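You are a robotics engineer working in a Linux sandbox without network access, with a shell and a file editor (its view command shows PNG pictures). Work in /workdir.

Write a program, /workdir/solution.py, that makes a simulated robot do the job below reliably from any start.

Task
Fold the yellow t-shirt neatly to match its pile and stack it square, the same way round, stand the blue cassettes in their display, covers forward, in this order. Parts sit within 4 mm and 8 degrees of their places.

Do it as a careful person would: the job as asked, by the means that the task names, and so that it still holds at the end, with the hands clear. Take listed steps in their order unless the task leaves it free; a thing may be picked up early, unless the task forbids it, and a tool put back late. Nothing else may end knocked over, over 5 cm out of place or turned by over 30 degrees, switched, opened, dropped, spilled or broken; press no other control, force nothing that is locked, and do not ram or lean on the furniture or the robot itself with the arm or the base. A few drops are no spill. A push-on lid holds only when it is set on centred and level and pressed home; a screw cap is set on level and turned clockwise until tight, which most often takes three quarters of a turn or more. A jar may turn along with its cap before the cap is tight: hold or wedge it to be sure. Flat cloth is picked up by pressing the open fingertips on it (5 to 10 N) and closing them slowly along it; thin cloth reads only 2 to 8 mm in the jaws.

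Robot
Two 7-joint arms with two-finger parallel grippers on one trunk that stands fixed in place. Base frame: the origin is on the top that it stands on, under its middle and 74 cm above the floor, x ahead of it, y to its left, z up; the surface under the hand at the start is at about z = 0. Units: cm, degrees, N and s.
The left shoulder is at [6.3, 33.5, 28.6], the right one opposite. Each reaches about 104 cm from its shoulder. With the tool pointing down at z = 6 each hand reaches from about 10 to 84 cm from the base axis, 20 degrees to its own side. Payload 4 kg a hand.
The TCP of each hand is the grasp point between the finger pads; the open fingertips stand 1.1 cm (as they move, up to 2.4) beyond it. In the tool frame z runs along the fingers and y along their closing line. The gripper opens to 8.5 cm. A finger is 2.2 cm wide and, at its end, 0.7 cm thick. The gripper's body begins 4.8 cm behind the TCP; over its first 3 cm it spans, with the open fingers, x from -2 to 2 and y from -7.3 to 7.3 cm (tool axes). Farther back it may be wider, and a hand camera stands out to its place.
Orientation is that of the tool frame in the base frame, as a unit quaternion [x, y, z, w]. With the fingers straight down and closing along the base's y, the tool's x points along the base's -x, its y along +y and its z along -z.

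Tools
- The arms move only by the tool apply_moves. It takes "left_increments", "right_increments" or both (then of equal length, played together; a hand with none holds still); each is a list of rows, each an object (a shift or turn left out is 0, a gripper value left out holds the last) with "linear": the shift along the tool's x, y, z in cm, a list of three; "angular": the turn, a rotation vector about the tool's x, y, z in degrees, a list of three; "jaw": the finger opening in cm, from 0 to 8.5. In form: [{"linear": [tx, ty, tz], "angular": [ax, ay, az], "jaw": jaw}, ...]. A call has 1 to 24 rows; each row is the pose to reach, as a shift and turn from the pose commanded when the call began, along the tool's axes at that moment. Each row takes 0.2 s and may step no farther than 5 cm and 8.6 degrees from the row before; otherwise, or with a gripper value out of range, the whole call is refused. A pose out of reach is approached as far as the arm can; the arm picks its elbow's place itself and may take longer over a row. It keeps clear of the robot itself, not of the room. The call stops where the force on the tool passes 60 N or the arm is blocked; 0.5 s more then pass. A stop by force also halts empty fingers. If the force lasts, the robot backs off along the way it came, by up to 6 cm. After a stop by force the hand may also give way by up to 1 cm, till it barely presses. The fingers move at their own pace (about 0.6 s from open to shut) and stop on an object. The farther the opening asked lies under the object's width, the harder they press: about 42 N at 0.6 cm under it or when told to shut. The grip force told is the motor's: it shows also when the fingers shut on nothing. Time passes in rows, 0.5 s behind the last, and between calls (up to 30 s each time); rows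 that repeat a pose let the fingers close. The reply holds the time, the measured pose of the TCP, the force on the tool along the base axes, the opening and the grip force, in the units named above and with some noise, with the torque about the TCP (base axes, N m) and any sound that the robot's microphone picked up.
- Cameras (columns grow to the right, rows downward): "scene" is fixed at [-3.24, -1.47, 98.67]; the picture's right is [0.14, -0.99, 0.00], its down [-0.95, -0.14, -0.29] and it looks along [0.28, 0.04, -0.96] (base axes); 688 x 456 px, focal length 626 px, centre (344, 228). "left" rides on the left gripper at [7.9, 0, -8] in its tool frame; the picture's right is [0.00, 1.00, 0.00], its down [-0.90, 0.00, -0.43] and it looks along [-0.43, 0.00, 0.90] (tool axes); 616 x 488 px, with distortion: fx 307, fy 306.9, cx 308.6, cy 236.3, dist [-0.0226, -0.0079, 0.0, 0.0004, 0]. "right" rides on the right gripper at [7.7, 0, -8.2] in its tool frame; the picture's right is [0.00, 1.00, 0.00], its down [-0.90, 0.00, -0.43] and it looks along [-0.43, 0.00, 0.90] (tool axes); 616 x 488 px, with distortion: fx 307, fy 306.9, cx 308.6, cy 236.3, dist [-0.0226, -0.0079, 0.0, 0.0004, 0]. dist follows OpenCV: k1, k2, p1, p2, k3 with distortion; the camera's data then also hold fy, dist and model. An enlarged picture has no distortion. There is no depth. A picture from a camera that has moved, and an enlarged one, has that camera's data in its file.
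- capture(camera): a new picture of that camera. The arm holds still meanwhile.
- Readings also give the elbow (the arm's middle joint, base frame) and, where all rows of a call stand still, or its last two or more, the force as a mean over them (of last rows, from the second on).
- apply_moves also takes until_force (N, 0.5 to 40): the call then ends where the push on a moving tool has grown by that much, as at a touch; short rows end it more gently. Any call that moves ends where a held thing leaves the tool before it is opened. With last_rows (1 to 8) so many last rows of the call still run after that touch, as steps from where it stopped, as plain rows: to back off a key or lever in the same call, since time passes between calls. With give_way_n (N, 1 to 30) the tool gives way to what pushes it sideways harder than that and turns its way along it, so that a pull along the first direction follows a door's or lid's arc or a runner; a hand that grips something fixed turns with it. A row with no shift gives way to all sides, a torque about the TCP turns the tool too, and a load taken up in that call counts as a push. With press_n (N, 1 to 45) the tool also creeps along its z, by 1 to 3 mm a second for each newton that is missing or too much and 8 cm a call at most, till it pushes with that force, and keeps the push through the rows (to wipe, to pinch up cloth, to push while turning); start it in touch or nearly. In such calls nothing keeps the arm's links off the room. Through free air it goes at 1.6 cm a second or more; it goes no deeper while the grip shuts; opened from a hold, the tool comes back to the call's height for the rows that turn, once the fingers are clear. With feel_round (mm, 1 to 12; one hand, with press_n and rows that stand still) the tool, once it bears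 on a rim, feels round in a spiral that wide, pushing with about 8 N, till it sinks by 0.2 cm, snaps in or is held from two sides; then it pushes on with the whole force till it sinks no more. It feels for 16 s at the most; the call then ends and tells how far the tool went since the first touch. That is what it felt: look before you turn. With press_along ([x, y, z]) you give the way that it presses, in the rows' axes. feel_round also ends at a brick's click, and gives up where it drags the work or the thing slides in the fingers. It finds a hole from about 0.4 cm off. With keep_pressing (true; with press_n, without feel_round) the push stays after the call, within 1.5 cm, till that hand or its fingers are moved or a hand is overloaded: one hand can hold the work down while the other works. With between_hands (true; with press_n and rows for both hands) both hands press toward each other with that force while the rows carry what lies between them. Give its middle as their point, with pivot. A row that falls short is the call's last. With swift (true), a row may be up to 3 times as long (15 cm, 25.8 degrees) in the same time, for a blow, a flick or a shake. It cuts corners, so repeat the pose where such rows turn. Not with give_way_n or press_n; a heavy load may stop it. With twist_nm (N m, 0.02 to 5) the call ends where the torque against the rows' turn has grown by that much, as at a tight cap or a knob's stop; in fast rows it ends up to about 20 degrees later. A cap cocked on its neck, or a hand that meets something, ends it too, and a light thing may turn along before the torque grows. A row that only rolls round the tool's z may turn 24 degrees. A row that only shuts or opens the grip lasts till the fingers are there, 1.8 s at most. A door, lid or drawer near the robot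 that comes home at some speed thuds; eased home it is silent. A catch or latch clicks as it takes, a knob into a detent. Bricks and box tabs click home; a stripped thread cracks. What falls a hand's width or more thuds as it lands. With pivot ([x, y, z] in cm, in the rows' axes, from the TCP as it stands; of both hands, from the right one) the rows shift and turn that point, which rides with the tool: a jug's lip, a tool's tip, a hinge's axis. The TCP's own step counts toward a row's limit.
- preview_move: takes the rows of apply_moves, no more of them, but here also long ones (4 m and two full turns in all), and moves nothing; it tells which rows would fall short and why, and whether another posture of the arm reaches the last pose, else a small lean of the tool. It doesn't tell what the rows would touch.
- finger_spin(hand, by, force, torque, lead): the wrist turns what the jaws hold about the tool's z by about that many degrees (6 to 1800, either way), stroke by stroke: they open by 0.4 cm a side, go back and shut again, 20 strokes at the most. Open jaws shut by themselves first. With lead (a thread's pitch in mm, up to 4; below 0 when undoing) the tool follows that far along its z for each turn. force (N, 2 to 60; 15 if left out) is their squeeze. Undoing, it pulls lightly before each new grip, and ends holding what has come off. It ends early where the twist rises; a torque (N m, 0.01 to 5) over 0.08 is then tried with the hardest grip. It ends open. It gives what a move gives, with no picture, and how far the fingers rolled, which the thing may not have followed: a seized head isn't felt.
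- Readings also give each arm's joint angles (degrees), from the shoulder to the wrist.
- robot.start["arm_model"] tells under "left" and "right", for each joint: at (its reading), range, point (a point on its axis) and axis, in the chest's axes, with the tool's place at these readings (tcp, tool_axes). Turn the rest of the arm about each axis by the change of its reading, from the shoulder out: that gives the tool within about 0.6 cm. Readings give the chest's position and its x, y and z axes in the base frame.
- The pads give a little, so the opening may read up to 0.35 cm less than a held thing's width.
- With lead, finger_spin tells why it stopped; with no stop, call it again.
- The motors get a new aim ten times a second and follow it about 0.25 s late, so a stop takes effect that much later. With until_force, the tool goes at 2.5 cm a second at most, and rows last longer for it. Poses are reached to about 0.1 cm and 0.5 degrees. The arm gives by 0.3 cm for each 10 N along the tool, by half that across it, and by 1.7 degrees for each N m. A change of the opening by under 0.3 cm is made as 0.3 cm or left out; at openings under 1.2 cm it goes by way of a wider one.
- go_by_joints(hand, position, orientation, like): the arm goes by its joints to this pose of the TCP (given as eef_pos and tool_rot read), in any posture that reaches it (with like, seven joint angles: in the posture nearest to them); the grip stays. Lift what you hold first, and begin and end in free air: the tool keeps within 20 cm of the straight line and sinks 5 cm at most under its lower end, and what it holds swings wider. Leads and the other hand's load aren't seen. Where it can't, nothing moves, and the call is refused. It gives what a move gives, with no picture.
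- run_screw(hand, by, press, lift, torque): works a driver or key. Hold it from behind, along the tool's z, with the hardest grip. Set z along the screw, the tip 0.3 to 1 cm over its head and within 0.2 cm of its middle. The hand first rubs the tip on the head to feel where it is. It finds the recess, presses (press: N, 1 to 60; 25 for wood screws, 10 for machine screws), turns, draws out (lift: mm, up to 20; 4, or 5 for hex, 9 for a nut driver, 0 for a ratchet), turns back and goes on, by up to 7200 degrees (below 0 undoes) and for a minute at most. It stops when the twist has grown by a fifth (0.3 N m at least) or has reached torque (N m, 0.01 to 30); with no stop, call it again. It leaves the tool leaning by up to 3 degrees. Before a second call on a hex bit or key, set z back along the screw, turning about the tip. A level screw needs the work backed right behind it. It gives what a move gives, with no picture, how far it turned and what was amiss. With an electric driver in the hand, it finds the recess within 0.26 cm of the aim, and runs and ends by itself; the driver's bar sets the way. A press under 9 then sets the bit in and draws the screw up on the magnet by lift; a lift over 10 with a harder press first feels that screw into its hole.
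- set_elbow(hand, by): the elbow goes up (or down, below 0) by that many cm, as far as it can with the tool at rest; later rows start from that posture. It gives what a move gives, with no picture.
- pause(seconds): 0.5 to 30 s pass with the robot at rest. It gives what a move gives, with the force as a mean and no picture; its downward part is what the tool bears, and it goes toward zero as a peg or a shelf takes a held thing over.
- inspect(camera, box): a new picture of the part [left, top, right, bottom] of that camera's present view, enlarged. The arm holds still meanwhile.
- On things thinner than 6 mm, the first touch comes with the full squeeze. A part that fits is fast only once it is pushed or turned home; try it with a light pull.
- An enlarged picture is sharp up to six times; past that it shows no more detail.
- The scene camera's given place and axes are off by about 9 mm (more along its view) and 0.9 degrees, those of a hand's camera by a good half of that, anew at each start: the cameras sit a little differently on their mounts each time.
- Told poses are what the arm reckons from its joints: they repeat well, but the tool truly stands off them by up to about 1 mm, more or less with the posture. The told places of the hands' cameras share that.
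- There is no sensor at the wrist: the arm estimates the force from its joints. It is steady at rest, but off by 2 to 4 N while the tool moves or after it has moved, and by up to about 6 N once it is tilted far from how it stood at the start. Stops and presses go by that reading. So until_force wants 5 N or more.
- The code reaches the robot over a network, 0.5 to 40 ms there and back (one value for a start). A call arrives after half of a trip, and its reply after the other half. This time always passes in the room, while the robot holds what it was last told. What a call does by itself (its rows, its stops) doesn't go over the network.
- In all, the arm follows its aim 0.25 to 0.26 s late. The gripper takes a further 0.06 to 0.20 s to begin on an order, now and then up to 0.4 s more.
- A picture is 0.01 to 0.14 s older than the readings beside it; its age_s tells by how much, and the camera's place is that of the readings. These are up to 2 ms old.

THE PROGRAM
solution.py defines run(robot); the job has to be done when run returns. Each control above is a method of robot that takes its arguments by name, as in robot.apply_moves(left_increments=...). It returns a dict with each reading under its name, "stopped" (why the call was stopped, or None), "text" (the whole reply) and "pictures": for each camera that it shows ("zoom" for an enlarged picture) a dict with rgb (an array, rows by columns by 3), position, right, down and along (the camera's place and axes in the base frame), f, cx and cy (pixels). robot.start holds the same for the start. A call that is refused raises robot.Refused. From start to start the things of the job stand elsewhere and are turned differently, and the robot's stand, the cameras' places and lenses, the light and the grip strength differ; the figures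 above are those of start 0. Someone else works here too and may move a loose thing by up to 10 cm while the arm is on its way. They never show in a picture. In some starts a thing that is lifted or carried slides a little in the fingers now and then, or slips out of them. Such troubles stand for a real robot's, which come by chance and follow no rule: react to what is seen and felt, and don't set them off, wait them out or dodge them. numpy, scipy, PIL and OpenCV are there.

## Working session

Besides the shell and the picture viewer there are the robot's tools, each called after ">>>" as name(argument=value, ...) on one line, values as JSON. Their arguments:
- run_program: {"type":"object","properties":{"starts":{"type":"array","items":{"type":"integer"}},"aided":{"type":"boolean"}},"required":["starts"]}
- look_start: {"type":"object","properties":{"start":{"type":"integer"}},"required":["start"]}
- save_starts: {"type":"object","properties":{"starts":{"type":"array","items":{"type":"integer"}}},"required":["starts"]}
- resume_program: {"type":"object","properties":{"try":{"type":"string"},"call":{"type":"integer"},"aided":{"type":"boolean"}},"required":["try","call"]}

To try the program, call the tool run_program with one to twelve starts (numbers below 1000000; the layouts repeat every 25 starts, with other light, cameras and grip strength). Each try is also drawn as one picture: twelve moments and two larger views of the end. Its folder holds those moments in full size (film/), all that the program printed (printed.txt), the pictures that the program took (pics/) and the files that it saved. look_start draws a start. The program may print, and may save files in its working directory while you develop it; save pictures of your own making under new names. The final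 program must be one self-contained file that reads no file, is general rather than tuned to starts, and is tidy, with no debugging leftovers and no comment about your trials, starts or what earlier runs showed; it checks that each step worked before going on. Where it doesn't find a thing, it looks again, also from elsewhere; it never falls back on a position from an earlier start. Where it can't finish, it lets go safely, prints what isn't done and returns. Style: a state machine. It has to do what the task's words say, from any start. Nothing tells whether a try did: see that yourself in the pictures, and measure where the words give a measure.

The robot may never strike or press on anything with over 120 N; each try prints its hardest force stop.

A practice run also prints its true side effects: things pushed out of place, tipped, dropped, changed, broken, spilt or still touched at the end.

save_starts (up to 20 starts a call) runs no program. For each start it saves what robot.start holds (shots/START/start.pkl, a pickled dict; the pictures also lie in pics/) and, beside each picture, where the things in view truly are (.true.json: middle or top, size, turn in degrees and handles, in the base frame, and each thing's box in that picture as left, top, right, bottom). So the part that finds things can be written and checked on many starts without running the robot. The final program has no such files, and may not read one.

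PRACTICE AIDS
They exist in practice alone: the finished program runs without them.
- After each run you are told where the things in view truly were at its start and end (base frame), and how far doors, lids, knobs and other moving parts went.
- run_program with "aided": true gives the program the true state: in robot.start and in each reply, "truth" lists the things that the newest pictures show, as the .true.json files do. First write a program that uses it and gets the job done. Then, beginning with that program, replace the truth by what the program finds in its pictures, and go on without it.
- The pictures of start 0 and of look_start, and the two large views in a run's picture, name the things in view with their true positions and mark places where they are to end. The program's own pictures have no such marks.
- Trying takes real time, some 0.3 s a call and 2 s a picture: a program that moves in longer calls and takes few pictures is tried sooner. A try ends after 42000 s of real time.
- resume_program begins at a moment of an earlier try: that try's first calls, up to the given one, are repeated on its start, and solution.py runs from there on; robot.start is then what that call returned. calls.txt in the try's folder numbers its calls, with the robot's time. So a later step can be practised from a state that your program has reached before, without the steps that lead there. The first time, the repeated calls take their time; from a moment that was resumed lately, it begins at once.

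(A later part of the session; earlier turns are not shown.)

```bash
cd /workdir/dev; cat core.py cam.py tape.py
```

```text
"""Folds the yellow t-shirt onto its pile, then stands the blue cassettes in their display.

The job is a state machine. Every step ends in a survey with the left hand's camera, and the survey picks the next step:

    t-shirt     open -> stretch -> (turn) -> spread -> fold first side -> fold second side -> stack
    cassettes   take -> insert, one by one; a fallen one is dragged free, fetched and tipped upright first

A step that goes wrong raises Trouble; the hands then set down what they hold, and the survey begins anew.
Lengths are in cm and angles in degrees, in the base frame.
"""
import contextlib
import itertools
import math
from collections import Counter, namedtuple

import cv2
import numpy as np
from scipy.optimize import least_squares
from scipy.spatial.transform import Rotation


# ---------------------------------------------------------------- poses and arms

HANDS = ("left", "right")
SHOULDER = {"left": np.array([6.0, 33.0, 28.6]), "right": np.array([6.0, -33.0, 28.6])}
UPPER_ARM, FOREARM, WRIST_TO_TIP = 42.1, 31.4, 33.4
TIP = 2.4                       # shut fingertips beyond the TCP
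TOOL_DOWN = np.diag([1.0, -1.0, -1.0])
CAMERA = np.array([7.9, 0, 10.4])       # the left hand's camera in the frame of the fingertips
FREE_VIEW = 8                   # the middle of its view above the fingers lies so many degrees behind their line


def unit(angle):
    return np.array([math.cos(math.radians(angle)), math.sin(math.radians(angle))])


def heading(v):
    return math.degrees(math.atan2(v[1], v[0]))


def nearest_turn(angle, to, period=360):
    return to + (angle - to + period / 2) % period - period / 2


def norm(v):
    return float(np.linalg.norm(v))


def frame(place, yaw=0.0, pitch=0.0, roll=0.0):
    """A 4 x 4 pose: turned about z, then about its own y, then about its own x."""
    matrix = np.eye(4)
    matrix[:3, :3] = Rotation.from_euler("ZYX", [yaw, pitch, roll], degrees=True).as_matrix()
    matrix[:3, 3] = place
    return matrix


def shifted(change):
    """The 4 x 4 pose of a shift and a rotation vector."""
    matrix = np.eye(4)
    matrix[:3, :3] = Rotation.from_rotvec(change[3:], degrees=True).as_matrix()
    matrix[:3, 3] = change[:3]
    return matrix


def difference(a, b):
    """The shift and the rotation vector that lead from frame a to frame b, in a's axes."""
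    matrix = np.linalg.inv(a) @ b
    return np.concatenate([matrix[:3, 3], Rotation.from_matrix(matrix[:3, :3]).as_rotvec(degrees=True)])


def local(thing, points):
    """Places on the table, in the x and y of a frame."""
    return (np.asarray(points) - thing[:2, 3]) @ thing[:2, :2]


def on(thing, x, y):
    """The place on the table that has this x and y in a frame."""
    return thing[:2, 3] + thing[:2, :2] @ [x, y]


def pose(xy, z, cam, lean=(0, 0)):
    """A hand pose: the place of the shut fingertips, the heading of the camera's side of the
    hand, and the way in which the fingers lean from straight down (degrees, along x and y)."""
    return np.array([xy[0], xy[1], z, cam, lean[0], lean[1]], float)


def tool_frames(poses):
    """The TCP positions and tool axes of an array of hand poses."""
    poses = np.atleast_2d(poses)
    zero = np.zeros(len(poses))
    lean = Rotation.from_rotvec(np.column_stack([poses[:, 5], -poses[:, 4], zero]), degrees=True)
    spin = Rotation.from_rotvec(np.column_stack([zero, zero, poses[:, 3]]), degrees=True)
    axes = (lean * spin).as_matrix() @ TOOL_DOWN
    return poses[:, :3] - TIP * axes[:, :, 2], axes


def hand_frame(hand_pose):
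    """A hand pose as a frame at the fingertips: x toward the camera's side, z up the fingers."""
    matrix = frame(hand_pose[:3])
    matrix[:3, :3] = tool_frames(hand_pose)[1][0] @ TOOL_DOWN
    return matrix


def frame_pose(matrix, cam):
    """The hand pose of such a frame, with the heading nearest to `cam`."""
    along = -matrix[:3, 2]
    lean = along[:2] / max(norm(along[:2]), 1e-9) * math.degrees(math.acos(np.clip(-along[2], -1, 1)))
    upright = Rotation.from_rotvec([-lean[1], lean[0], 0], degrees=True).as_matrix() @ matrix[:3, :3]
    return pose(matrix[:2, 3], matrix[2, 3], nearest_turn(heading(upright[:, 0]), cam), lean)


def up(hand_pose, by):
    return hand_pose + [0, 0, by, 0, 0, 0]


def back(hand_pose, by):
    """The pose drawn back along the fingers."""
    return frame_pose(hand_frame(hand_pose) @ frame([0, 0, by]), hand_pose[3])


def sight(point, distance, cam, slant=0):
    """The hand pose whose camera has the point in the middle of its free view, looking down with that slant."""
    hand_pose = pose((0, 0), 0, cam, (FREE_VIEW + slant) * unit(cam))
    line = np.append(math.sin(math.radians(slant)) * unit(cam), -math.cos(math.radians(slant)))
    hand_pose[:3] = point - distance * line - hand_frame(hand_pose)[:3, :3] @ CAMERA
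    return hand_pose


def azimuth(hand, xy):
    return heading(np.asarray(xy[:2]) - SHOULDER[hand][:2])


def in_reach(hand, tips, leans):
    """Whether the elbow and the wrist stay well inside their ranges, with the elbow up."""
    angle = np.radians(np.linalg.norm(leans, axis=-1, keepdims=True))
    along = np.concatenate([np.radians(leans) * np.sinc(angle / np.pi), -np.cos(angle)], axis=-1)
    wrist = tips - WRIST_TO_TIP * along - SHOULDER[hand]
    span = np.linalg.norm(wrist, axis=-1)
    flat = np.linalg.norm(wrist[..., :2], axis=-1)
    bend = np.arccos(np.clip((span ** 2 + FOREARM ** 2 - UPPER_ARM ** 2) / (2 * span * FOREARM), -1, 1))
    slope = np.arctan2(wrist[..., 2], flat) - bend
    forearm = np.concatenate([wrist[..., :2] * (np.cos(slope) / flat)[..., None], np.sin(slope)[..., None]], axis=-1)
    return (span > 26.3) & (span < 71.5) & (flat > 16) & ((forearm * along).sum(-1) > math.cos(math.radians(108)))


def leaned(hand, poses, way=None):
    """The poses, leaned as little as the arm needs: toward or from its base, or along `way`."""
    poses = np.array(np.atleast_2d(poses))
    if way is None:
        way = poses[:, :2] - SHOULDER[hand][:2]
        way = way / np.linalg.norm(way, axis=1, keepdims=True)
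    amounts = np.array(sorted(range(-60, 61), key=abs), float)
    leans = poses[:, None, 4:] + amounts[None, :, None] * np.atleast_2d(way)[:, None, :]
    first = in_reach(hand, poses[:, None, :3], leans).argmax(axis=1)
    poses[:, 4:] = leans[np.arange(len(poses)), first]
    return poses


class Arms:
    """Moves the two hands along paths of poses given in the base frame."""

    def __init__(self, robot):
        self.robot = robot
        self.reading = dict(robot.start)
        self.at = {}
        for hand in HANDS:
            self.at[hand] = pose((0, 0), 0, azimuth(hand, self.reading[hand + "_eef_pos"]))
            self.at[hand] = self.measured(hand)

    def measured(self, hand):
        matrix = frame(self.reading[hand + "_eef_pos"])
        matrix[:3, :3] = Rotation.from_quat(self.reading[hand + "_tool_rot"]).as_matrix() @ TOOL_DOWN
        return frame_pose(matrix @ frame([0, 0, -TIP]), self.at[hand][3])

    def width(self, hand):
        return self.reading[hand + "_grip_width"]

    def play(self, rows, **options):
        """Plays rows of (pose, jaw) for one hand or both. False if the move ended early."""
        count = max(len(r) for r in rows.values())
        rows = {h: r + [(r[-1][0], None)] * (count - len(r)) for h, r in rows.items()}
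        first = 0
        while first < count:
            last = first + 1
            while last < min(count, first + 24) and all(abs(r[last][0][3] - self.at[h][3]) < 150 for h, r in rows.items()):
                last += 1
            increments = {}
            for hand, r in rows.items():
                tcps, axes = tool_frames([self.at[hand]] + [p for p, _ in r[first:last]])
                shifts = (tcps[1:] - tcps[0]) @ axes[0]
                turns = Rotation.from_matrix(axes[0].T @ axes[1:]).as_rotvec(degrees=True)
                increments[hand + "_increments"] = [
                    dict(linear=s.tolist(), angular=t.tolist(), **({} if jaw is None else {"jaw": float(jaw)}))
                    for s, t, (_, jaw) in zip(shifts, turns, r[first:last])]
            self.reading.update(self.robot.apply_moves(**increments, **options))
            early = bool(self.reading["stopped"])
            for hand, r in rows.items():
                self.at[hand] = r[last - 1][0].copy()
                now = self.measured(hand)
                off, turned = norm(now[:3] - self.at[hand][:3]), norm(now[3:] - self.at[hand][3:])
                if early or "press_n" in options or off > 0.35 or turned > 2:
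                    self.at[hand] = now
                early = early or ("press_n" not in options and (off > 1.5 or turned > 6))
            if early:
                return False
            first = last
        return True

    def rows(self, paths, step=4.7, start=None):
        """Cuts the straight legs through the waypoints into rows that the hands play together."""
        legs = max(len(p) for p in paths.values())
        steps = np.broadcast_to(step, legs)
        share = np.linspace(0, 1, 13)[1:, None]
        dense, cost = {}, 0
        for hand, path in paths.items():
            points = [(start or self.at)[hand]] + list(path) + [path[-1]] * (legs - len(path))
            line = np.vstack([a + (b - a) * share for a, b in zip(points, points[1:])])
            dense[hand] = np.vstack([points[0], leaned(hand, line)])
            tcps, axes = tool_frames(dense[hand])
            shift = np.linalg.norm(np.diff(tcps, axis=0), axis=1) / np.repeat(steps, len(share))
            turn = np.degrees(Rotation.from_matrix(axes[:-1].transpose(0, 2, 1) @ axes[1:]).magnitude()) / 8.2
            cost = np.maximum(cost, np.maximum(shift, turn))
        total = np.concatenate([[0], np.cumsum(cost + 1e-6)])
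        marks = np.linspace(0, total[-1], max(1, math.ceil(total[-1])) + 1)[1:]
        return {hand: [(np.array([np.interp(m, total, column) for column in line.T]), None) for m in marks]
                for hand, line in dense.items()}

    def go(self, paths, step=4.7, jaw=None, **options):
        rows = self.rows(paths, step)
        return self.play({h: [(p, jaw) for p, _ in r] for h, r in rows.items()}, **options)

    def repost(self, hand, goal):
        """Goes to the pose by the joints, ending with the elbow up."""
        goal = leaned(hand, goal)[0]
        tcp, axes = tool_frames(goal)
        turn = azimuth(hand, goal)
        side = -1 if hand == "left" else 1
        self.reading.update(self.robot.go_by_joints(
            hand=hand, position=tcp[0].tolist(), orientation=Rotation.from_matrix(axes[0]).as_quat().tolist(),
            like=[side * turn, 20, 0, 100, 0, 60, side * (goal[3] - turn)]))
        self.at[hand] = goal
        self.at[hand] = self.measured(hand)

    def picture(self, mount):
        """A new picture from the left hand's camera."""
        reply = self.robot.capture(camera="left")
        self.reading.update(reply)
        return Picture(reply["pictures"]["left"], mount)


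# ---------------------------------------------------------------- pictures

TABLE_TINT = (-0.2, 0.08)       # log red / green and log green / blue of the table under white light
FINGER_SLOPE = 0.03             # the fingers fill a hand's picture below this slope from its axis


class Picture:
    """A hand camera's picture, undistorted and white-balanced; `mount` corrects the camera's told place."""

    def __init__(self, data, mount):
        self.lens = np.array([[data["f"], 0, data["cx"]], [0, data.get("fy", data["f"]), data["cy"]], [0, 0, 1.0]])
        self.rgb = cv2.undistort(np.ascontiguousarray(data["rgb"]), self.lens, np.array(data.get("dist", [0] * 5), float))
        self.told = np.eye(4)
        self.told[:3] = np.column_stack([data["right"], data["down"], data["along"], data["position"]])
        self.place = self.told @ mount
        self.grey = cv2.cvtColor(self.rgb, cv2.COLOR_RGB2GRAY).astype(np.float32)
        self.shade = np.log(cv2.GaussianBlur(self.grey, (0, 0), 0.7) + 20)
        red, green, blue = cv2.split(np.log(cv2.GaussianBlur(self.rgb, (0, 0), 0.8).astype(np.float32) + 8))
        self.red, self.warm = red - green, green - blue
        table = (self.red < -0.03) & (self.warm > 0.03) & (green > 4.2)
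        self.table_shade = np.median(self.shade[table]) if table.any() else 5.0
        if table.mean() > 0.01:
            self.red += TABLE_TINT[0] - np.median(self.red[table])
            self.warm += TABLE_TINT[1] - np.median(self.warm[table])
        self.clear = np.zeros(self.grey.shape, np.uint8)
        self.clear[8:int(data["cy"] + FINGER_SLOPE * data["f"]), 12:-12] = 1

    def matrix(self, thing, place=None):
        return self.lens @ (np.linalg.inv(self.place if place is None else place) @ thing)[:3]

    def pixels(self, thing, points, place=None):
        """Where points given in the frame `thing` show."""
        matrix = self.matrix(thing, place)
        seen = np.asarray(points, float) @ matrix[:, :3].T + matrix[:, 3]
        return seen[..., :2] / np.maximum(seen[..., 2:], 1e-2)

    def values(self, image, thing, points):
        return cv2.remap(image, self.pixels(thing, points)[None].astype(np.float32), None, cv2.INTER_LINEAR)[0]

    def covered(self, thing, corners):
        """The mask of the convex body with these corners."""
        hull = cv2.convexHull(np.clip(self.pixels(thing, corners), -3000, 3000).round().astype(np.int32))
        return cv2.fillConvexPoly(np.zeros_like(self.clear), hull, 1)

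    def on_level(self, pixel, z):
        """The point at which a pixel's ray comes to the height z."""
        ray = self.place[:3, :3] @ np.linalg.solve(self.lens, [*pixel, 1])
        return self.place[:3, 3] + ray * (z - self.place[2, 3]) / ray[2]

    def view(self, image, plane, half, cell):
        """The image laid on the x-y plane of a frame: rows go along x, columns along y."""
        rows, columns = 2 * np.round(np.divide(half, cell)).astype(int) + 1
        cells = np.array([[0, cell, -cell * (rows // 2)], [cell, 0, -cell * (columns // 2)], [0, 0, 0], [0, 0, 1]])
        return cv2.warpPerspective(image, self.matrix(plane) @ cells, (int(columns), int(rows)),
                                   flags=cv2.INTER_LINEAR | cv2.WARP_INVERSE_MAP)


Line = namedtuple("Line", "x y z half axis sign")       # a level edge; it gets brighter along sign * axis


def rectangle(x, y, z, half_x, half_y, sign):
    """The lines of a level rectangle that is brighter (1) or darker (-1) than what lies round it."""
    return ([Line(x + side * half_x, y, z, half_y * 0.85, 0, -side * sign) for side in (-1, 1)]
            + [Line(x, y + side * half_y, z, half_x * 0.85, 1, -side * sign) for side in (-1, 1)])


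def match(picture, lines, guess, half, cell):
    """The map of how well a pattern of lines fits the picture, slid up to `half` along the x and y of a guessed frame."""
    margin = np.array([max(abs(line[k]) + line.half * (line.axis != k) for line in lines) for k in (0, 1)]) + 2 * cell
< truncated lines 320-353 >
...line.axis], np.eye(3)[1 - line.axis], line.sign * np.eye(3)[line.axis])
                     for line in lines for s in np.linspace(-line.half, line.half, 6 + int(1.5 * line.half))])


def edges_near(picture, thing, samples, reach):
    """For each sample, the picture's edge within `reach` pixels: its place, its normal, whether there is one."""
    points, along, across = samples.transpose(1, 0, 2)
    at = picture.pixels(thing, points)
    normal = (picture.pixels(thing, points + 0.1 * along) - at)[:, ::-1] * [1, -1]
    normal *= np.sign((normal * (picture.pixels(thing, points + 0.1 * across) - at)).sum(1, keepdims=True))
    normal /= np.linalg.norm(normal, axis=1, keepdims=True) + 1e-9
    steps = np.arange(-reach - 1, reach + 1.1, 0.5)
    grid = at[:, None] + steps[:, None] * normal[:, None]
    profile = np.mean([cv2.remap(picture.grey, (grid + side * normal[:, None, ::-1] * [1, -1]).astype(np.float32), None,
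                                 cv2.INTER_LINEAR) for side in (-1, 0, 1)], axis=0)
    slope = profile[:, 3:] - profile[:, :-3]
    peak = slope[:, 1:-1].argmax(axis=1) + 1
    before, top, after = (slope[np.arange(len(at)), peak + k] for k in (-1, 0, 1))
    there = (top > 0.05 * (profile.mean(axis=1) + 20)) & (top >= before) & (top >= after)
    offset = steps[peak] + 0.75 + 0.25 * (before - after) / np.minimum(before - 2 * top + after, -1e-6)
    return at + offset[:, None] * normal, normal, there & (picture.values(picture.clear, thing, points) > 0)


def fit_edges(views, thing, slack, mount_slack=np.zeros(6), reaches=(4, 3, 2, 2)):
    """Moves a thing, by about `slack` along and about its own axes, till its edges lie on those of the pictures.
    A view is a picture, the samples of the edges, and where the thing seems to be in it.
    Returns the thing's frame, the camera's mount, and the share of the samples in sight that met an edge."""
    pictures, samples, seeming = zip(*views)
    slack = np.concatenate([slack, mount_slack])
    free = np.flatnonzero(slack)
    mount = np.linalg.inv(pictures[0].told) @ pictures[0].place
    values = np.zeros(len(free))

    def solution(values):
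        change = np.zeros(12)
        change[free] = values * slack[free]
        return thing @ shifted(change[:6]), mount @ shifted(change[6:])

    def misses(values):
        moved, mounted = solution(values)
        return np.concatenate([((p.pixels(moved, s[there, 0], p.told @ mounted) - at[there]) * normal[there]).sum(1)
                               for p, s, (at, normal, there) in zip(pictures, samples, edges)] + [0.3 * values])

    for reach in reaches:
        edges = [edges_near(*view, reach) for view in zip(pictures, seeming, samples)]
        values = least_squares(misses, values, loss="soft_l1" if reach == reaches[0] else "cauchy",
                               f_scale=0.5, max_nfev=15).x
        moved, mounted = solution(values)
        seeming = [p.place @ np.linalg.inv(p.told @ mounted) @ moved for p in pictures]
    in_sight = sum(p.values(p.clear, where, s[:, 0]).sum() for p, where, s in zip(pictures, seeming, samples))
    return moved, mounted, (abs(misses(values)[:-len(free)]) < 0.9).sum() / max(in_sight, 12)


def fit(picture, samples, thing, slack, reaches=(4, 3, 2, 2)):
    """The same in one picture: the thing's frame and the share met."""
    return fit_edges([(picture, samples, thing)], thing, slack, reaches=reaches)[::2]


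# ---------------------------------------------------------------- the stand and the cassettes
# The stand's frame lies on the table under its middle, with x toward its front. A cassette's frame
# lies in its middle, with y toward its cover and z toward its spine.

BOARD_TOP = 0.9
POCKETS = [(6.3 - 4.2 * k, 3.05 + 1.61 * k) for k in range(4)]      # x of the middle, z of the rim
POCKET_HALF, POCKET_DEPTH = (0.98, 5.59), 1.55
STAND_HALF = np.array([8.4, 6.4])
STAND_CORNERS = [(x + dx, y, top) for x, z in POCKETS for dx in (-2.1, 2.1) for y in (-6.4, 6.4) for top in (BOARD_TOP, z)]
CASSETTE_HALF = np.array([5.45, 0.85, 3.5])
CASSETTE_CORNERS = np.array(list(itertools.product((-1, 1), repeat=3))) * CASSETTE_HALF
LABEL_HALF = (5.16, 0.70)
LABEL_LINES = rectangle(0, 0, 3.5, *LABEL_HALF, 1)
STRIPE_LINES = [Line(0, 0.405, 3.5, 4.6, 1, -1), Line(0, 0.578, 3.5, 4.6, 1, 1)]
FAR_SPINE, NEAR_SPINE = edge_samples(LABEL_LINES[:3]), edge_samples(LABEL_LINES[:3] + STRIPE_LINES)
TURNED = frame([0, 0, 0], 180)
GRIP_DEPTH, GRIP_LEAN = 2.8, 8      # of the fingertips under a cassette's spine; of the hand along it
LEFT_AZIMUTH = -55              # the way in which the left arm reaches to the display


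def seat(pocket):
    """The frame of a cassette that stands in a pocket, in the stand's frame."""
    x, rim = POCKETS[pocket]
    return frame([x, 0, rim - POCKET_DEPTH + CASSETTE_HALF[2]], -90)


def entry(side):
    """The way into a pocket, in the seat's frame: one end dips and feels across for the pocket,
    slides up to the pocket's end, and then the other end comes down."""
    way = [(0.45, 0.35, -0.5, 7), (0.45, 0.35, 0, 7), (0.45, 0.35, 0.2, 7), (0.45, 0.2, 0.22, 7), (0.45, 0.07, 0.24, 7),
           (0.45, -0.07, 0.26, 7), (0.45, -0.2, 0.28, 7), (0.45, -0.35, 0.3, 7), (0.45, -0.35, 0.32, 7), (0.45, -0.1, 0.4, 7),
           (0.45, 0.1, 0.5, 7), (0.2, 0.1, 0.6, 7), (-0.15, 0, 0.7, 7), (-0.15, 0, 0.75, 7), (-0.2, 0, 0.85, 5),
           (-0.2, 0, 1, 2.5), (0.05, 0, 1.1, 0), (0.22, 0, 1.15, 0), (0.08, 0, 1.2, 0)]
    corner = CASSETTE_HALF * [1, 0, 1]
    return [frame(np.array([along, side * across, POCKET_DEPTH - depth]) - corner, 0, -tilt) @ frame(corner)
            for along, across, depth, tilt in way]


def stand_lines(filled):
    """The rims of the empty pockets and the labels in the filled ones."""
    return [line for k, (x, rim) in enumerate(POCKETS) for line in (
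        rectangle(x, 0, seat(k)[2, 3] + CASSETTE_HALF[2], *LABEL_HALF[::-1], 1) if k in filled
        else rectangle(x, 0, rim, *POCKET_HALF, -1))]


def wood(picture):
    return ((abs(picture.red - 0.23) < 0.15) & (abs(picture.warm - 0.1) < 0.17)).astype(np.uint8)


def find_stand(picture, filled, heights=(0,)):
    """The stand's frame as it seems in one picture, or None."""
    brown = cv2.morphologyEx(wood(picture) & (picture.shade > 3.7), cv2.MORPH_OPEN, np.ones((3, 3), np.uint8)) & picture.clear
    count, parts, sizes, _ = cv2.connectedComponentsWithStats(cv2.dilate(brown, np.ones((25, 25), np.uint8)))
    if count < 2:
        return None
    brown &= parts == 1 + sizes[1:, cv2.CC_STAT_AREA].argmax()
    x, y, _ = picture.on_level(np.argwhere(brown).mean(axis=0)[::-1], 5.0)
    lines = stand_lines(filled)
    found = search(picture, lines, [frame([x, y, z], yaw) for yaw in range(-48, 49, 4) for z in heights], (7, 6), keep=3)
    _, stand = max(found[:30], key=lambda pair: pair[0] - 1.5 * (
        brown > picture.covered(pair[1], STAND_CORNERS)).sum() / brown.sum())
    stand, met = fit(picture, edge_samples(lines), stand, [1, 1, 1, 1, 1, 2] if len(heights) > 1 else [1, 1, 0.1, 0, 0, 2])
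    return stand if met > 0.5 else None


def pocket_empty(picture, stand, pocket):
    x, rim = POCKETS[pocket]
    met = fit(picture, edge_samples(rectangle(x, 0, rim, *POCKET_HALF, -1)), stand, [0.05, 0.05, 0, 0, 0, 0], (2,))[1]
    note('empty', met)
    return met > 0.5


def stands_in(place, cassette):
    return (abs(difference(place, cassette)) < [0.6, 0.7, 0.35, 5, 3, 5]).all()


def along_spine(y):
    return [(x, y, CASSETTE_HALF[2]) for x in np.linspace(-4.8, 4.8, 20)]


def facing(picture, cassette):
    """The cassette's frame, turned if need be so that the label's blue stripe lies on the side of y."""
    sides = [np.median(picture.values(picture.warm, cassette, along_spine(y))) for y in (-0.5, 0.5)]
    return cassette if sides[1] <= sides[0] else cassette @ TURNED


def far_spine(picture, guess, height_slack):
    """The frame of a level cassette seen from afar near the guess, or None: a white label in a dark border."""
    cassette, met = fit(picture, FAR_SPINE, facing(picture, guess), [1, 1, height_slack, 0, 0, 2], (4, 3, 2))
    margin, border = ([picture.values(picture.shade, cassette, along_spine(y)) for y in ys]
                      for ys in ((-0.6, -0.5, -0.4), (-0.9, -0.8)))
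    margin, border = np.max(margin, axis=0), np.min(border, axis=0)
    white = (np.percentile(margin, 15) > picture.table_shade and np.percentile(margin - border, 15) > 0.08
             and -0.19 < np.median(picture.values(picture.red, cassette, along_spine(-0.4))) < 0.08)
    note('far', round(met, 2), white, difference(guess, cassette))
    return cassette if met > 0.86 and white and norm(difference(guess, cassette)[:3]) < 1.5 else None


def find_spines(picture, known):
    """The frames of the cassettes that stand upright on the board or the table, apart from the known ones."""
    x, y, _ = picture.on_level((picture.lens[0, 2], picture.lens[1, 2] / 2), 7.5)
    guesses = [frame([x, y, floor + CASSETTE_HALF[2]], yaw) for yaw in range(-90, 90, 3) for floor in (BOARD_TOP, 0)]
    found = []
    for score, guess in search(picture, LABEL_LINES, guesses, (28, 28), 0.18, keep=5):
        if score > 0.6 and all((abs(difference(other, guess)[:2]) > [8, 1.5]).any() for other in known + found):
            cassette = far_spine(picture, guess, 0.5)
            found += [] if cassette is None else [cassette]
    return found


def near_spine(picture, guess, half, turns=(np.eye(4),)):
    """The frame of a cassette seen from close by within `half` of the guess, perhaps tipped toward one end; or None."""
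    clear = picture.clear
    picture.clear = clear | picture.covered(guess, CASSETTE_CORNERS[1::2] * [1.4, 1.5, 1])
    guesses = [guess @ frame([0, 0, z], yaw, pitch) for z in np.arange(-half[2], half[2] + 0.01, 0.25)
               for yaw in (-2, 0, 2) for pitch in range(-15, 16, 3)]
    fits = [fit(picture, NEAR_SPINE, cassette @ turn, [1, 0.5, 1, 0, 5, 1], (5, 4, 3, 2))
            for _, cassette in search(picture, LABEL_LINES, guesses, half[:2], 0.1)[:5] for turn in turns]
    picture.clear = clear
    cassette, met = max(fits, key=lambda pair: pair[1])
    note('spine', round(met, 2), difference(guess, cassette))
    return cassette if met > 0.8 and (abs(difference(guess, cassette)[:3]) < np.add(half, 0.7)).all() else None


def levelled(thing):
    return frame([*thing[:2, 3], 0], heading(thing[:2, 0]))


def spine_grip(cassette):
    """The hand pose that holds a cassette by its faces from the spine's side."""
    grips = [frame_pose(cassette @ turn @ frame([0, 0, CASSETTE_HALF[2] - GRIP_DEPTH], 0, -GRIP_LEAN), LEFT_AZIMUTH)
             for turn in (np.eye(4), TURNED)]
    return grips[0] if abs(grips[0][3] - LEFT_AZIMUTH) < 150 else grips[1]


def in_jaws(held):
    """A cassette's frame in the hand's, as the flat jaws force it: midway between them and parallel to them."""
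    along = held[:3, 0] * [1, 0, 1] / norm(held[[0, 2], 0])
    across = np.array([0, np.sign(held[1, 1]), 0])
    squared = frame(held[:3, 3] * [1, 0, 1])
    squared[:3, :3] = np.column_stack([along, across, np.cross(along, across)])
    return squared


# ---------------------------------------------------------------- fallen cassettes
# A fallen cassette's frame has z up and y across its narrower side. Its spine lies at -y when it is flat,
# and at x when it stands on end.

FLAT, ON_END, ON_EDGE = (5.45, 3.5, 0.85), (3.5, 0.85, 5.45), (5.45, 0.85, 3.5)     # its half sizes
LABEL_SHADE = -0.45             # a label is brighter than this beside the table, the case is darker
FALL_AREA = (31, -9, 2), (19, 30)
HAND_OUTLINE = [(x, y, 0) for x in (-3, 0, 3) for y in (-7.6, 0, 7.6)] + [(10.5, y, 0) for y in (-3, 3)]

Fallen = namedtuple("Fallen", "frame half")


def dark_patch(pictures, middle, half, least):
    """The place of the patch that lies farthest to the left and has at least that share of a cassette's colour; or None."""
    dark = seen = 0
    for picture in pictures:
        case = (picture.shade < picture.table_shade - 0.3) & (picture.warm - 0.12 < picture.red) & (picture.red < 0.1)
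        dark = dark + picture.view(case * picture.clear, frame(middle), half, 0.5)
        seen = seen + picture.view(picture.clear, frame(middle), half, 0.5)
    share = cv2.GaussianBlur((dark / np.maximum(seen, 1)).astype(np.float32), (0, 0), 3)
    tops = np.argwhere((share == cv2.dilate(share, np.ones((7, 7)))) & (share > max(least, share.max() / 2)))
    return np.array(middle[:2]) + 0.5 * (tops[tops[:, 1].argmax()] - np.array(share.shape) // 2) if len(tops) else None


def silhouette(picture, box, half):
    """The level edges along which a dark box borders on its background in the picture."""
    eye = difference(box, picture.place)
    return [line._replace(z=half[2] * np.sign(line.sign * (line[line.axis] - eye[line.axis])))
            for line in rectangle(0, 0, 0, *half[:2], -1)]


def face_shade(pictures, box, half, side):
    """How bright the face of a box is toward which `side` points; undecided if no picture shows it."""
    points = np.where(side, side, list(itertools.product(np.linspace(-0.7, 0.7, 5), repeat=3))) * half
    shades = [np.percentile(picture.values(picture.shade, box, points), 70) - picture.table_shade for picture in pictures
              for eye in [difference(box, picture.place)[:3] - np.multiply(side, half)]
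              if eye @ side > 0.2 * norm(eye) and picture.values(picture.clear, box, points).mean() > 0.8]
    note('shade', side, np.array(shades))
    return min(shades, default=LABEL_SHADE)


def find_fallen(pictures, place):
    """The cassette near that place, in whichever posture, or None."""
    fits = []
    for half, roll in ((FLAT, 0), (FLAT, 20), (FLAT, -20), (ON_END, 0), (ON_EDGE, 0)):
        guesses = [frame([*place, half[2] + 0.5 + 0.06 * abs(roll)], yaw, 0, roll) for yaw in range(-90, 90, 5)]
        maps = (sum(match(picture, silhouette(picture, guess, half), guess, (6, 6), 0.3) for picture in pictures) for guess in guesses)
        for _, guess in peaks(maps, guesses, 0.3)[:3]:
            views = [(picture, edge_samples(silhouette(picture, guess, half)), guess) for picture in pictures]
            box, _, met = fit_edges(views, guess, [1, 1, 1] + [8 if half == FLAT else 1] * 2 + [3], reaches=(8, 6, 4, 3, 2))
            note('  fit', half, roll, round(met, 2), difference(np.eye(4), box))
            fits.append((met, half, box))
    met, half, box = max(fits, key=lambda fitted: fitted[0])
    side = np.array((0, -1, 0) if half == FLAT else (1, 0, 0))
    if face_shade(pictures, box, half, side) < face_shade(pictures, box, half, -side):
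        box = box @ TURNED
    note('fallen', round(met, 2), half, difference(np.eye(4), box))
    return Fallen(box, half) if met > 0.55 else None


def gap(stand, place):
    """The shortest way from the stand's outline to a place."""
    inside = local(stand, place[:2])
    return stand[:2, :2] @ (inside - np.clip(inside, -STAND_HALF, STAND_HALF))
```

```bash
cd /workdir/dev; cat cloth.py
```

```text
# ---------------------------------------------------------------- the t-shirt and its pile
# A shirt's frame lies in the middle of its hem, or of its folded end, with x toward the collar.

CELL = 0.2                      # of a map of the cloth
BODY_WIDTH, BODY_LENGTH = 31.2, 44.5
PILE_TOP = 5.1
LAYERS = {1: 0.07, 2: 0.3, 4: 0.58}    # the least that the jaws read with so many layers pinched

Cloth = namedtuple("Cloth", "points outline printed whole")
Corner = namedtuple("Corner", "place outward angle index")
Panel = namedtuple("Panel", "frame width length flaw")


def see_cloth(pictures, middle, half):
    """The largest piece of yellow cloth within `half` of `middle`, mapped at that height; or None."""
    warm = red = seen = 0
    for picture in pictures:
        layers = [picture.view(image, frame(middle), half, CELL) for image in (picture.warm, picture.red, picture.clear)]
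        warm, red, seen = (np.where(seen, old, new) for old, new in zip((warm, red, seen), layers))
    places = np.array(middle[:2]) + CELL * (np.moveaxis(np.indices(seen.shape), 0, -1) - np.array(seen.shape) // 2)
    yellow = ((warm + 0.5 * red > 0.42) & (warm > 0.25) & (red > -0.05) & (seen > 0)).astype(np.uint8)
    yellow = cv2.morphologyEx(cv2.morphologyEx(yellow, cv2.MORPH_CLOSE, np.ones((3, 3))), cv2.MORPH_OPEN, np.ones((3, 3)))
    outline = max(cv2.findContours(yellow, cv2.RETR_EXTERNAL, cv2.CHAIN_APPROX_NONE)[0], key=cv2.contourArea, default=None)
    if outline is None or cv2.contourArea(outline) * CELL ** 2 < 25:
        return None
    mask = cv2.drawContours(np.zeros_like(yellow), [outline], 0, 1, -1)
    inner = cv2.erode(mask, np.ones((7, 7))) > 0
    printed = inner & (red - warm > np.median((red - warm)[mask > 0]) + 0.13) & (red > np.median(red[mask > 0]) + 0.05)
    whole = not (cv2.dilate(mask, np.ones((7, 7))) > seen).any()
    return Cloth(places[mask > 0], places[outline[:, 0, 1], outline[:, 0, 0]], places[printed], whole)


def corners(cloth, reach=2.2):
    """The jutting corners of the outline, each with the heading in which it points."""
    count, line = int(reach / CELL), cloth.outline
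    before, after = (np.roll(line, shift, axis=0) - line for shift in (count, -count))
    turning = np.sign(cv2.contourArea(line.astype(np.float32), True))
    angle = np.degrees(np.arctan2(turning * (after[:, 0] * before[:, 1] - after[:, 1] * before[:, 0]),
                                  (before * after).sum(axis=1))) % 360 + 1e-6 * np.arange(len(line))
    sharpest = np.min([np.roll(angle, shift) for shift in range(-count, count + 1)], axis=0)
    return [Corner(line[k], heading(-before[k] / norm(before[k]) - after[k] / norm(after[k])), angle[k], k)
            for k in np.flatnonzero((angle <= sharpest) & (angle < 145))]


def spread_from(corner, place):
    """How well a corner serves to pull the cloth away from that place: the farther and sharper, the better."""
    return norm(corner.place - place) - 0.03 * corner.angle


def some_corners(cloth):
    """The corners of the cloth or, where it has too few, points all round it."""
    found = corners(cloth)
    return found if len(found) > 1 else [Corner(place, heading(place - cloth.points.mean(axis=0)), 180, 0)
                                         for place in cloth.outline[::10]]


def far_pair(cloth):
    """The two corners that lie farthest apart."""
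    return max(itertools.combinations(some_corners(cloth), 2), key=lambda c: spread_from(c[0], c[1].place) - 0.03 * c[1].angle)


def lowest_corner(cloth, ends):
    """The corner that hung lowest while the cloth was held at `ends`, where it has just been let go."""
    ends = ends or [cloth.points.mean(axis=0)]
    chord = np.linspace(ends[0], ends[-1], 20)
    return max(some_corners(cloth), key=lambda corner: min(spread_from(corner, place) for place in chord))


def area(points):
    return len(points) * CELL ** 2


def within(thing, points, begin, end, half):
    """Those of the points that lie in a box along the x of a frame."""
    along, across = local(thing, points).T
    return points[(begin < along) & (along < end) & (abs(across) < half)]


def find_hem(cloth, ends):
    """The panel of the edge that is most like the hem, or None: straight between two square corners, as long as the
    body is wide, with plain cloth behind it, and opposite the `ends` at which the shirt has just been let go."""
    best, line = (6.2, None), cloth.outline
    for first, second in itertools.permutations(corners(cloth, 3), 2):
        width = norm(second.place - first.place)
        between = np.roll(line, -first.index, axis=0)[:(second.index - first.index) % len(line) + 1]
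        hem = frame([*(first.place + second.place) / 2, 0], heading(second.place - first.place) + 90)
        hem = hem if np.median(local(hem, cloth.points)[:, 0]) > 0 else hem @ TURNED
        bow = local(hem, between)[:, 0]
        cost = abs(width - BODY_WIDTH + 0.9) + 2 * bow.max() - 1.2 * bow.min()
        cost += (abs(first.angle - 90) + abs(second.angle - 90)) / 40 + 20 * (1 - area(within(hem, cloth.points, 2, 14, 13)) / 312)
        cost += 3 * (area(within(hem, cloth.printed, 0, 9, 16)) > 5)
        if len(ends) == 2:
            cost += max(0, abs(heading(local(hem, np.mean(ends, axis=0)))) - 15) / 6
        if cost < best[0]:
            best = cost, Panel(hem, width, 0, 0)
    note('hem', round(best[0], 1))
    return best[1]


def sides(cloth, axes, stations):
    """How far the cloth reaches to the right and to the left at these places along the x of a frame."""
    along, across = local(axes, cloth.points).T
    return np.array([[pick(across[abs(along - station) < CELL]) for station in np.clip(stations, along.min(), along.max())]
                     for pick in (np.min, np.max)])


def fit_panel(cloth, yaw, reach):
    """The part of the cloth that has two straight sides for `reach` from the end at which it begins along yaw.
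    Its flaw is the most that these sides stray from two parallel lines."""
    for _ in range(3):
        axes = frame([0, 0, 0], yaw)
        along, across = local(axes, cloth.points).T
        edges = sides(cloth, axes, np.percentile(along, 0.5) + np.arange(3, reach))
        half = edges.shape[1] // 2
        yaw += math.degrees(math.atan(np.mean(np.median(edges[:, half:2 * half] - edges[:, :half], axis=1)) / half))
    right, left = np.median(edges, axis=1)
    middle = (left + right) / 2
    end = np.median([along[abs(across - middle - k * (left - right) / 12) < CELL].min(initial=99) for k in range(-5, 6)])
    return Panel(axes @ frame([end, middle, 0]), left - right + CELL, along.max() - end + CELL,
                 abs(edges - [[right], [left]]).max())


def face_up(cloth, hem):
    """Whether the side with the print is on top at the hem: the broad lettering then lies before the round logo."""
    along, across = local(hem, cloth.printed).T
    if area(along) < 6:
        return False
    aside = abs(across - np.median(across))
    broad = (aside > 4.6) & (aside < 8.5)
    note('face', area(along), area(along[broad]), np.median(along[broad]) if broad.any() else 0, np.median(along[aside < 3]))
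    return area(along[broad]) > 1.5 and np.median(along[broad]) < np.percentile(along[aside < 3], 55)


def find_packet(cloth):
    """The panel of a folded shirt. Its print lies nearer to the folded end than to the collar."""
    middle, _, angle = cv2.minAreaRect(cloth.outline.astype(np.float32))
    if area(cloth.printed) < 15:
        return None
    return fit_panel(cloth, nearest_turn(angle, heading(middle - cloth.printed.mean(axis=0)), 90), 17)


def hover(opening):
    """The height from which a pinch with that opening begins: the fingertips draw back as they open."""
    return 2.1 - 0.135 * opening


def fold_line(hem_end, shoulder_end):
    """The frame midway between the ends of a fold, with x toward the shoulder, and half their distance."""
    return frame([*(hem_end + shoulder_end) / 2, 0], heading(shoulder_end - hem_end)), norm(shoulder_end - hem_end) / 2


def both(middle, line, half, z, cams=(-180, -180), lean=(0, 0), inward=(0, 0)):
    """The poses of two hands on a line that runs from the right one to the left one; `cams` count from that line."""
    return {hand: pose(np.add(middle, side * half * unit(line)), z, line + cam, np.subtract(lean, side * tilt * unit(line)))
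            for hand, side, cam, tilt in zip(HANDS, (1, -1), cams, inward)}


def face_to_face(middle, line, half, z, lean=(0, 0)):
    """Two such hands with their cameras toward each other. Close together, their wrists lean apart."""
    return both(middle, line, half, z, (-180, 0), lean, 5 * np.maximum(0, np.array([14.5, 15.8]) - half))


def paths(*stops):
    return {hand: [stop[hand] for stop in stops] for hand in stops[0]}
```

```bash
cd /workdir/dev; cat job0.py; cat dbg.py var0.py build.sh lib2.py pk.py
```

```text
# ---------------------------------------------------------------- the job

class Trouble(Exception):
    """A step did not work; the state machine lets go and looks again."""


NOTHING_TO_MEASURE = (ValueError, IndexError, cv2.error)        # raised by a fit that has no points
MOST_VISITS = 24                # to one state, before the job is given up
ASIDE = {"left": pose((26, 56), 36, 0), "right": pose((40, -52), 28, -30)}      # while the other hand works alone
FREE_SPOTS = [(37, 1), (37, 7), (37, 13)]       # bare table beside the display
TIPPING = frame([41, 8, 0], 70)                 # where a fallen cassette is tipped upright
FALLEN_VIEWS = [(-90, 0), (-90, 30), (-180, 27)]
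CALIBRATION_VIEWS = [(0, 23, -180, 15), (-6, 24, -200, 0), (-7, 24, -90, 0), (0, 22, -90, 25), (9, 23, -90, 0), (4, 21, -30, 0)]
WAITING = pose((30, -20), 24, 60)       # the right hand while the left one looks at the shirt
SHIRT_VIEWS = [((37, 16, 0), 52, 0, 2), ((16, 16, 0), 55, 0, -20), ((48, 16, 0), 50, 0, 12)]
PILE_VIEWS = [(29, 55), (40, 55), (18, 55), (29, 42)]
HOLDING = {"left": pose((40, 36), 45, -20), "right": pose((42, 8), 45, -35)}        # with the shirt hanging from it
TABLE_MAP = (29, 16, 0.4), (34, 56)
WORK_AREA = (29.5, 17, 0.4), (19.5, 24)         # where both hands can pinch cloth
SPREAD = frame([12, 11.5, 0], 10)               # the spread shirt
STRIP = frame([30.5, 37, 0], -90)               # the shirt while its sides are folded
FOLDED_WIDTH, FOLDED_LENGTH = 17.5, 22.2        # between the folds; a packet settles a little larger
ARM_ROOM = 15.5                 # kept between the right wrist and the left shoulder
LAST_X = 49.3                   # the farthest that fingers can press on the table
STAND_VIEWS = [(30, -19), (30, -4), (30, -34), (14, -19), (44, -19), (37, 10)]


class Job:
    """The state machine. Each state is a method that returns the next state, or None at the end."""

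    def __init__(self, robot):
        self.robot, self.arms = robot, Arms(robot)
        self.mount, self.worker = np.eye(4), "left"
        self.stand, self.filled, self.seated = frame([*STAND_VIEWS[0], 0]), [], set()
        self.cassette = self.held = self.fallen = self.place = None
        self.pile = self.cloth = self.panel = self.face = None
        self.ends, self.diagonal, self.by_cuffs = [], False, False
        self.pictures, self.spreadings, self.survey = [], 0, self.survey_pile
        self.free_spots, self.blocked, self.missed = itertools.cycle(FREE_SPOTS), 0, []
        self.visits = Counter()
        self.undone = ["the t-shirt is not stacked", "the cassettes are not all in the display"]
        self.recovery = self.prepare

    def run(self):
        troubles = (Trouble, self.robot.Refused) + NOTHING_TO_MEASURE
        state = self.prepare
        while state and self.visits[state.__name__] < MOST_VISITS:
            self.visits[state.__name__] += 1
            note('STATE', state.__name__)
            try:
                state = state()
            except troubles as trouble:
                print(f"{state.__name__}: {trouble}")
                note('TROUBLE', trouble, '' if isinstance(trouble, Trouble) else __import__('traceback').format_exc())
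                state = self.recovery
        if state:
            with contextlib.suppress(*troubles):
                self.recovery()
        with contextlib.suppress(*troubles):
            self.clear_hands()
        print("Not done: " + "; ".join(self.undone) if self.undone else "Done.")

    # ---- shared steps

    def move(self, paths, step=4.7, **options):
        if not self.arms.go(paths, step, **options):
            raise Trouble(self.arms.reading["stopped"] or "a hand fell short of its goal")

    def use(self, hand):
        """Makes this the working hand, once the other one is out of its way."""
        if hand != self.worker:
            self.reach(up(self.at(), max(0, 22 - self.at()[2])), ASIDE[self.worker])
            self.worker = hand

    def at(self):
        return self.arms.at[self.worker]

    def hand(self):
        return hand_frame(self.arms.measured(self.worker))

    def reach(self, *path, **options):
        self.move({self.worker: list(path)}, **options)

    def touch(self, goal, force=6, step=0.5):
        """Moves the working hand toward the goal till it touches something. True if it did."""
        return not self.arms.go({self.worker: [goal]}, step, until_force=force)

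    def jaw(self, opening):
        self.arms.play({self.worker: [(self.at(), opening)] * 2})
        return self.arms.width(self.worker)

    def travel(self, goal, height, **options):
        """Takes the working hand to the goal, crossing over at `height` or above."""
        self.reach(up(self.at(), max(0, height - self.at()[2])), up(goal, max(0, height - goal[2])), goal, **options)

    def look(self, point, distance, cam, slant=0):
        self.use("left")
        if self.at()[2] < 14:
            self.reach(up(self.at(), 16 - self.at()[2]))
        self.arms.go({"left": [sight(np.array(point, float), distance, cam, slant)]}, jaw=8.5)
        return self.arms.picture(self.mount)

    # ---- getting ready

    def square_up(self):
        """Brings both arms into the posture with the elbow up."""
        waiting = [("right", ASIDE["right"]), ("left", pose((30, 10), 32, -30))]
        for hand, goal in waiting:
            try:
                self.arms.repost(hand, goal)
            except self.robot.Refused:
                if len(waiting) < 4:
                    waiting.append((hand, goal))

    def prepare(self):
        self.square_up()
        self.calibrate()
        self.recovery = self.let_go
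        return self.survey_pile

    def calibrate(self):
        """Finds the stand, and from views of it from several sides how the left camera truly sits."""
        samples = edge_samples(stand_lines([]))
        for x, y in STAND_VIEWS:
            picture = self.look((x, y, 6), 34, -90)
            first = find_stand(picture, [], (-1.5, 0, 1.5))
            if first is None:
                continue
            views = [(picture, samples, first)]
            for aside, distance, cam, slant in CALIBRATION_VIEWS:
                picture = self.look((*first[:2, 3] + aside * unit(cam + 90), 5.5), distance, cam, slant)
                views.append((picture, samples, find_stand(picture, [], (-1.5, 0, 1.5))))
            views = [view for view in views if view[2] is not None]
            stand, mount, met = fit_edges(views, levelled(first), [2, 2, 0, 0, 0, 3], np.ones(6))
            note('calibrated', len(views), met, difference(np.eye(4), mount), difference(np.eye(4), stand))
            if len(views) > 3 and met > 0.75:
                self.stand, self.mount = stand, mount
                return
        print("The camera could not be calibrated; its told place is used.")


import pickle, time
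np.set_printoptions(precision=2, suppress=True, linewidth=200)
T0, COUNT, LOG, NOW = time.time(), Counter(), open('log.txt', 'w'), ['start']
def note(*a):
    if a[0] == 'STATE': NOW[0] = a[1]
    print(*a, file=LOG, flush=True)
_play, _picture = Arms.play, Arms.picture
def play(self, rows, **o):
    ok = _play(self, rows, **o); L = self.reading; COUNT['calls'] += 1
    note('  .', 't', L['t'], 'real %.0f' % (time.time() - T0), *[f"{h[0]} {np.round(self.measured(h), 1).tolist()} w{L[h + '_grip_width']} e{np.round(L[h + '_elbow']).astype(int).tolist()}" for h in rows], (L['stopped'] or '')[:90], '' if ok else 'EARLY',
         *[l[:140] for l in L['text'].split('\n') if l and not l.startswith(('left_', 'right_', 'chest', 't:', 'left joints allow', 'right joints allow', 'taken', 'stopped'))])
    if time.time() - T0 > REAL or L['t'] > TMAX or COUNT['calls'] > 900: raise Kill()
    return ok
def picture(self, mount):
    p = _picture(self, mount); COUNT['pic'] += 1; name = '%02d_%s' % (COUNT['pic'], NOW[0])
    pickle.dump((dict(self.reading['pictures']['left']), self.reading.get('truth'), mount, {h: self.measured(h) for h in HANDS}), open(name + '.pkl', 'wb'))
    note('  pic', name)
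    return p
Arms.play, Arms.picture = play, picture
TMAX, REAL = 300, 3600
class Kill(BaseException): pass
def run(robot):
    try: Job(robot).run()
    except Kill: print('killed in', NOW[0])
def snap(self, cam, tag=''):
    r = self.robot.capture(camera=cam); COUNT['pic'] += 1
    pickle.dump((dict(r['pictures'][cam]), r.get('truth')), open('%02d_%s_%s%s.pk' % (COUNT['pic'], NOW[0], cam, tag), 'wb'))
_carry = Job.carry
def carry(self, *a, **o):
    _carry(self, *a, **o)
    if len(a) > 1 and len(a[0]) == 2:
        snap(self, 'scene')
Job.carry = carry
TMAX, REAL = 900, 10000
cd /workdir/dev; cat core.py cam.py tape.py cloth.py job0.py job1.py job2.py ${1:-dbg.py} > ../solution.py; python3 -c "import ast;ast.parse(open(\"/workdir/solution.py\").read())"
import pickle,time,glob,re,sys
def note(*a): pass
exec(''.join(open('/workdir/dev/'+f).read() for f in ('core.py','cam.py','tape.py','cloth.py')))
np.set_printoptions(precision=2,suppress=True,linewidth=190)
def load(f):
    d,tr,mount,hands=pickle.load(open(f,'rb')); return Picture(d,mount),tr,hand_frame(hands['left'])
def true_stand(tr):
    st=[t for t in tr if 'stand' in t['name']]
    return frame([*st[0]['centre'][:2],0],st[0]['yaw']-90) if st else None
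def draw(pics,middle,half,cloth,marks=(),name='',cell=0.125):
    rgb=0; seen=0
    for p in pics:
        v=p.view(p.rgb,frame(middle),half,cell); c=p.view(p.clear,frame(middle),half,cell)[...,None]
        rgb=np.where(seen,rgb,v); seen=np.where(seen,seen,c)
    im=np.ascontiguousarray(np.where(seen,rgb,rgb//2)[:,:,::-1].astype(np.uint8))
    px=lambda q:tuple(((np.asarray(q)[:2]-middle[:2])/cell+np.array(im.shape[:2])//2).round().astype(int)[::-1].tolist())
    for x in range(-10,70,10):
        cv2.putText(im,str(x),(0,px((x,0))[1]+4),0,0.35,(255,255,255))
        for y in range(-40,80,10): cv2.drawMarker(im,px((x,y)),(255,255,255),0,4)
    for y in range(-40,80,10): cv2.putText(im,str(y),(px((0,y))[0]-8,10),0,0.35,(255,255,255))
    if cloth is not None:
        for q in cloth.outline: cv2.circle(im,px(q),0,(255,0,255))
        for q in cloth.printed: cv2.circle(im,px(q),0,(255,0,0))
    for m in marks:
        m=np.array(m)
        if m.ndim==1: cv2.circle(im,px(m),3,(0,0,255),-1)
        else: cv2.polylines(im,[np.array([px(q) for q in m])],False,(255,255,0))
    cv2.putText(im,name,(4,im.shape[0]-5),0,0.42,(0,0,255)); return im
def grid(ims,cols):
    H=max(i.shape[0] for i in ims); W=max(i.shape[1] for i in ims); rows=-(-len(ims)//cols)
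    M=np.zeros((rows*H,cols*W,3),np.uint8)
    for k,im in enumerate(ims): M[k//cols*H:k//cols*H+im.shape[0],k%cols*W:k%cols*W+im.shape[1]]=im
    cv2.imwrite('/workdir/dev/v.png',M)
def box(P): return [on(P.frame,x,y*P.width/2) for x,y in((0,1),(P.length,1),(P.length,-1),(0,-1),(0,1))]
# pk.py cols scale RUN_startN:k ... : raw hand pictures side by side
from lib2 import *
cols=int(sys.argv[1]); sc=float(sys.argv[2]); ims=[]
for a in sys.argv[3:]:
    d,ks=a.split(':')
    for k in ks.split(','):
        f=glob.glob('../runs/%s/%02d_*.pk*'%(d,int(k)))[0]; im=pickle.load(open(f,'rb'))[0]['rgb'][:,:,::-1]
        im=cv2.resize(im[:330] if f.endswith('pkl') else im,None,fx=sc,fy=sc,interpolation=cv2.INTER_AREA if sc<1 else cv2.INTER_CUBIC); im=np.ascontiguousarray(im); cv2.putText(im,d[-7:]+' '+f.split('/')[-1],(4,14),0,0.45,(0,0,255)); ims.append(im)
grid(ims,cols)
```

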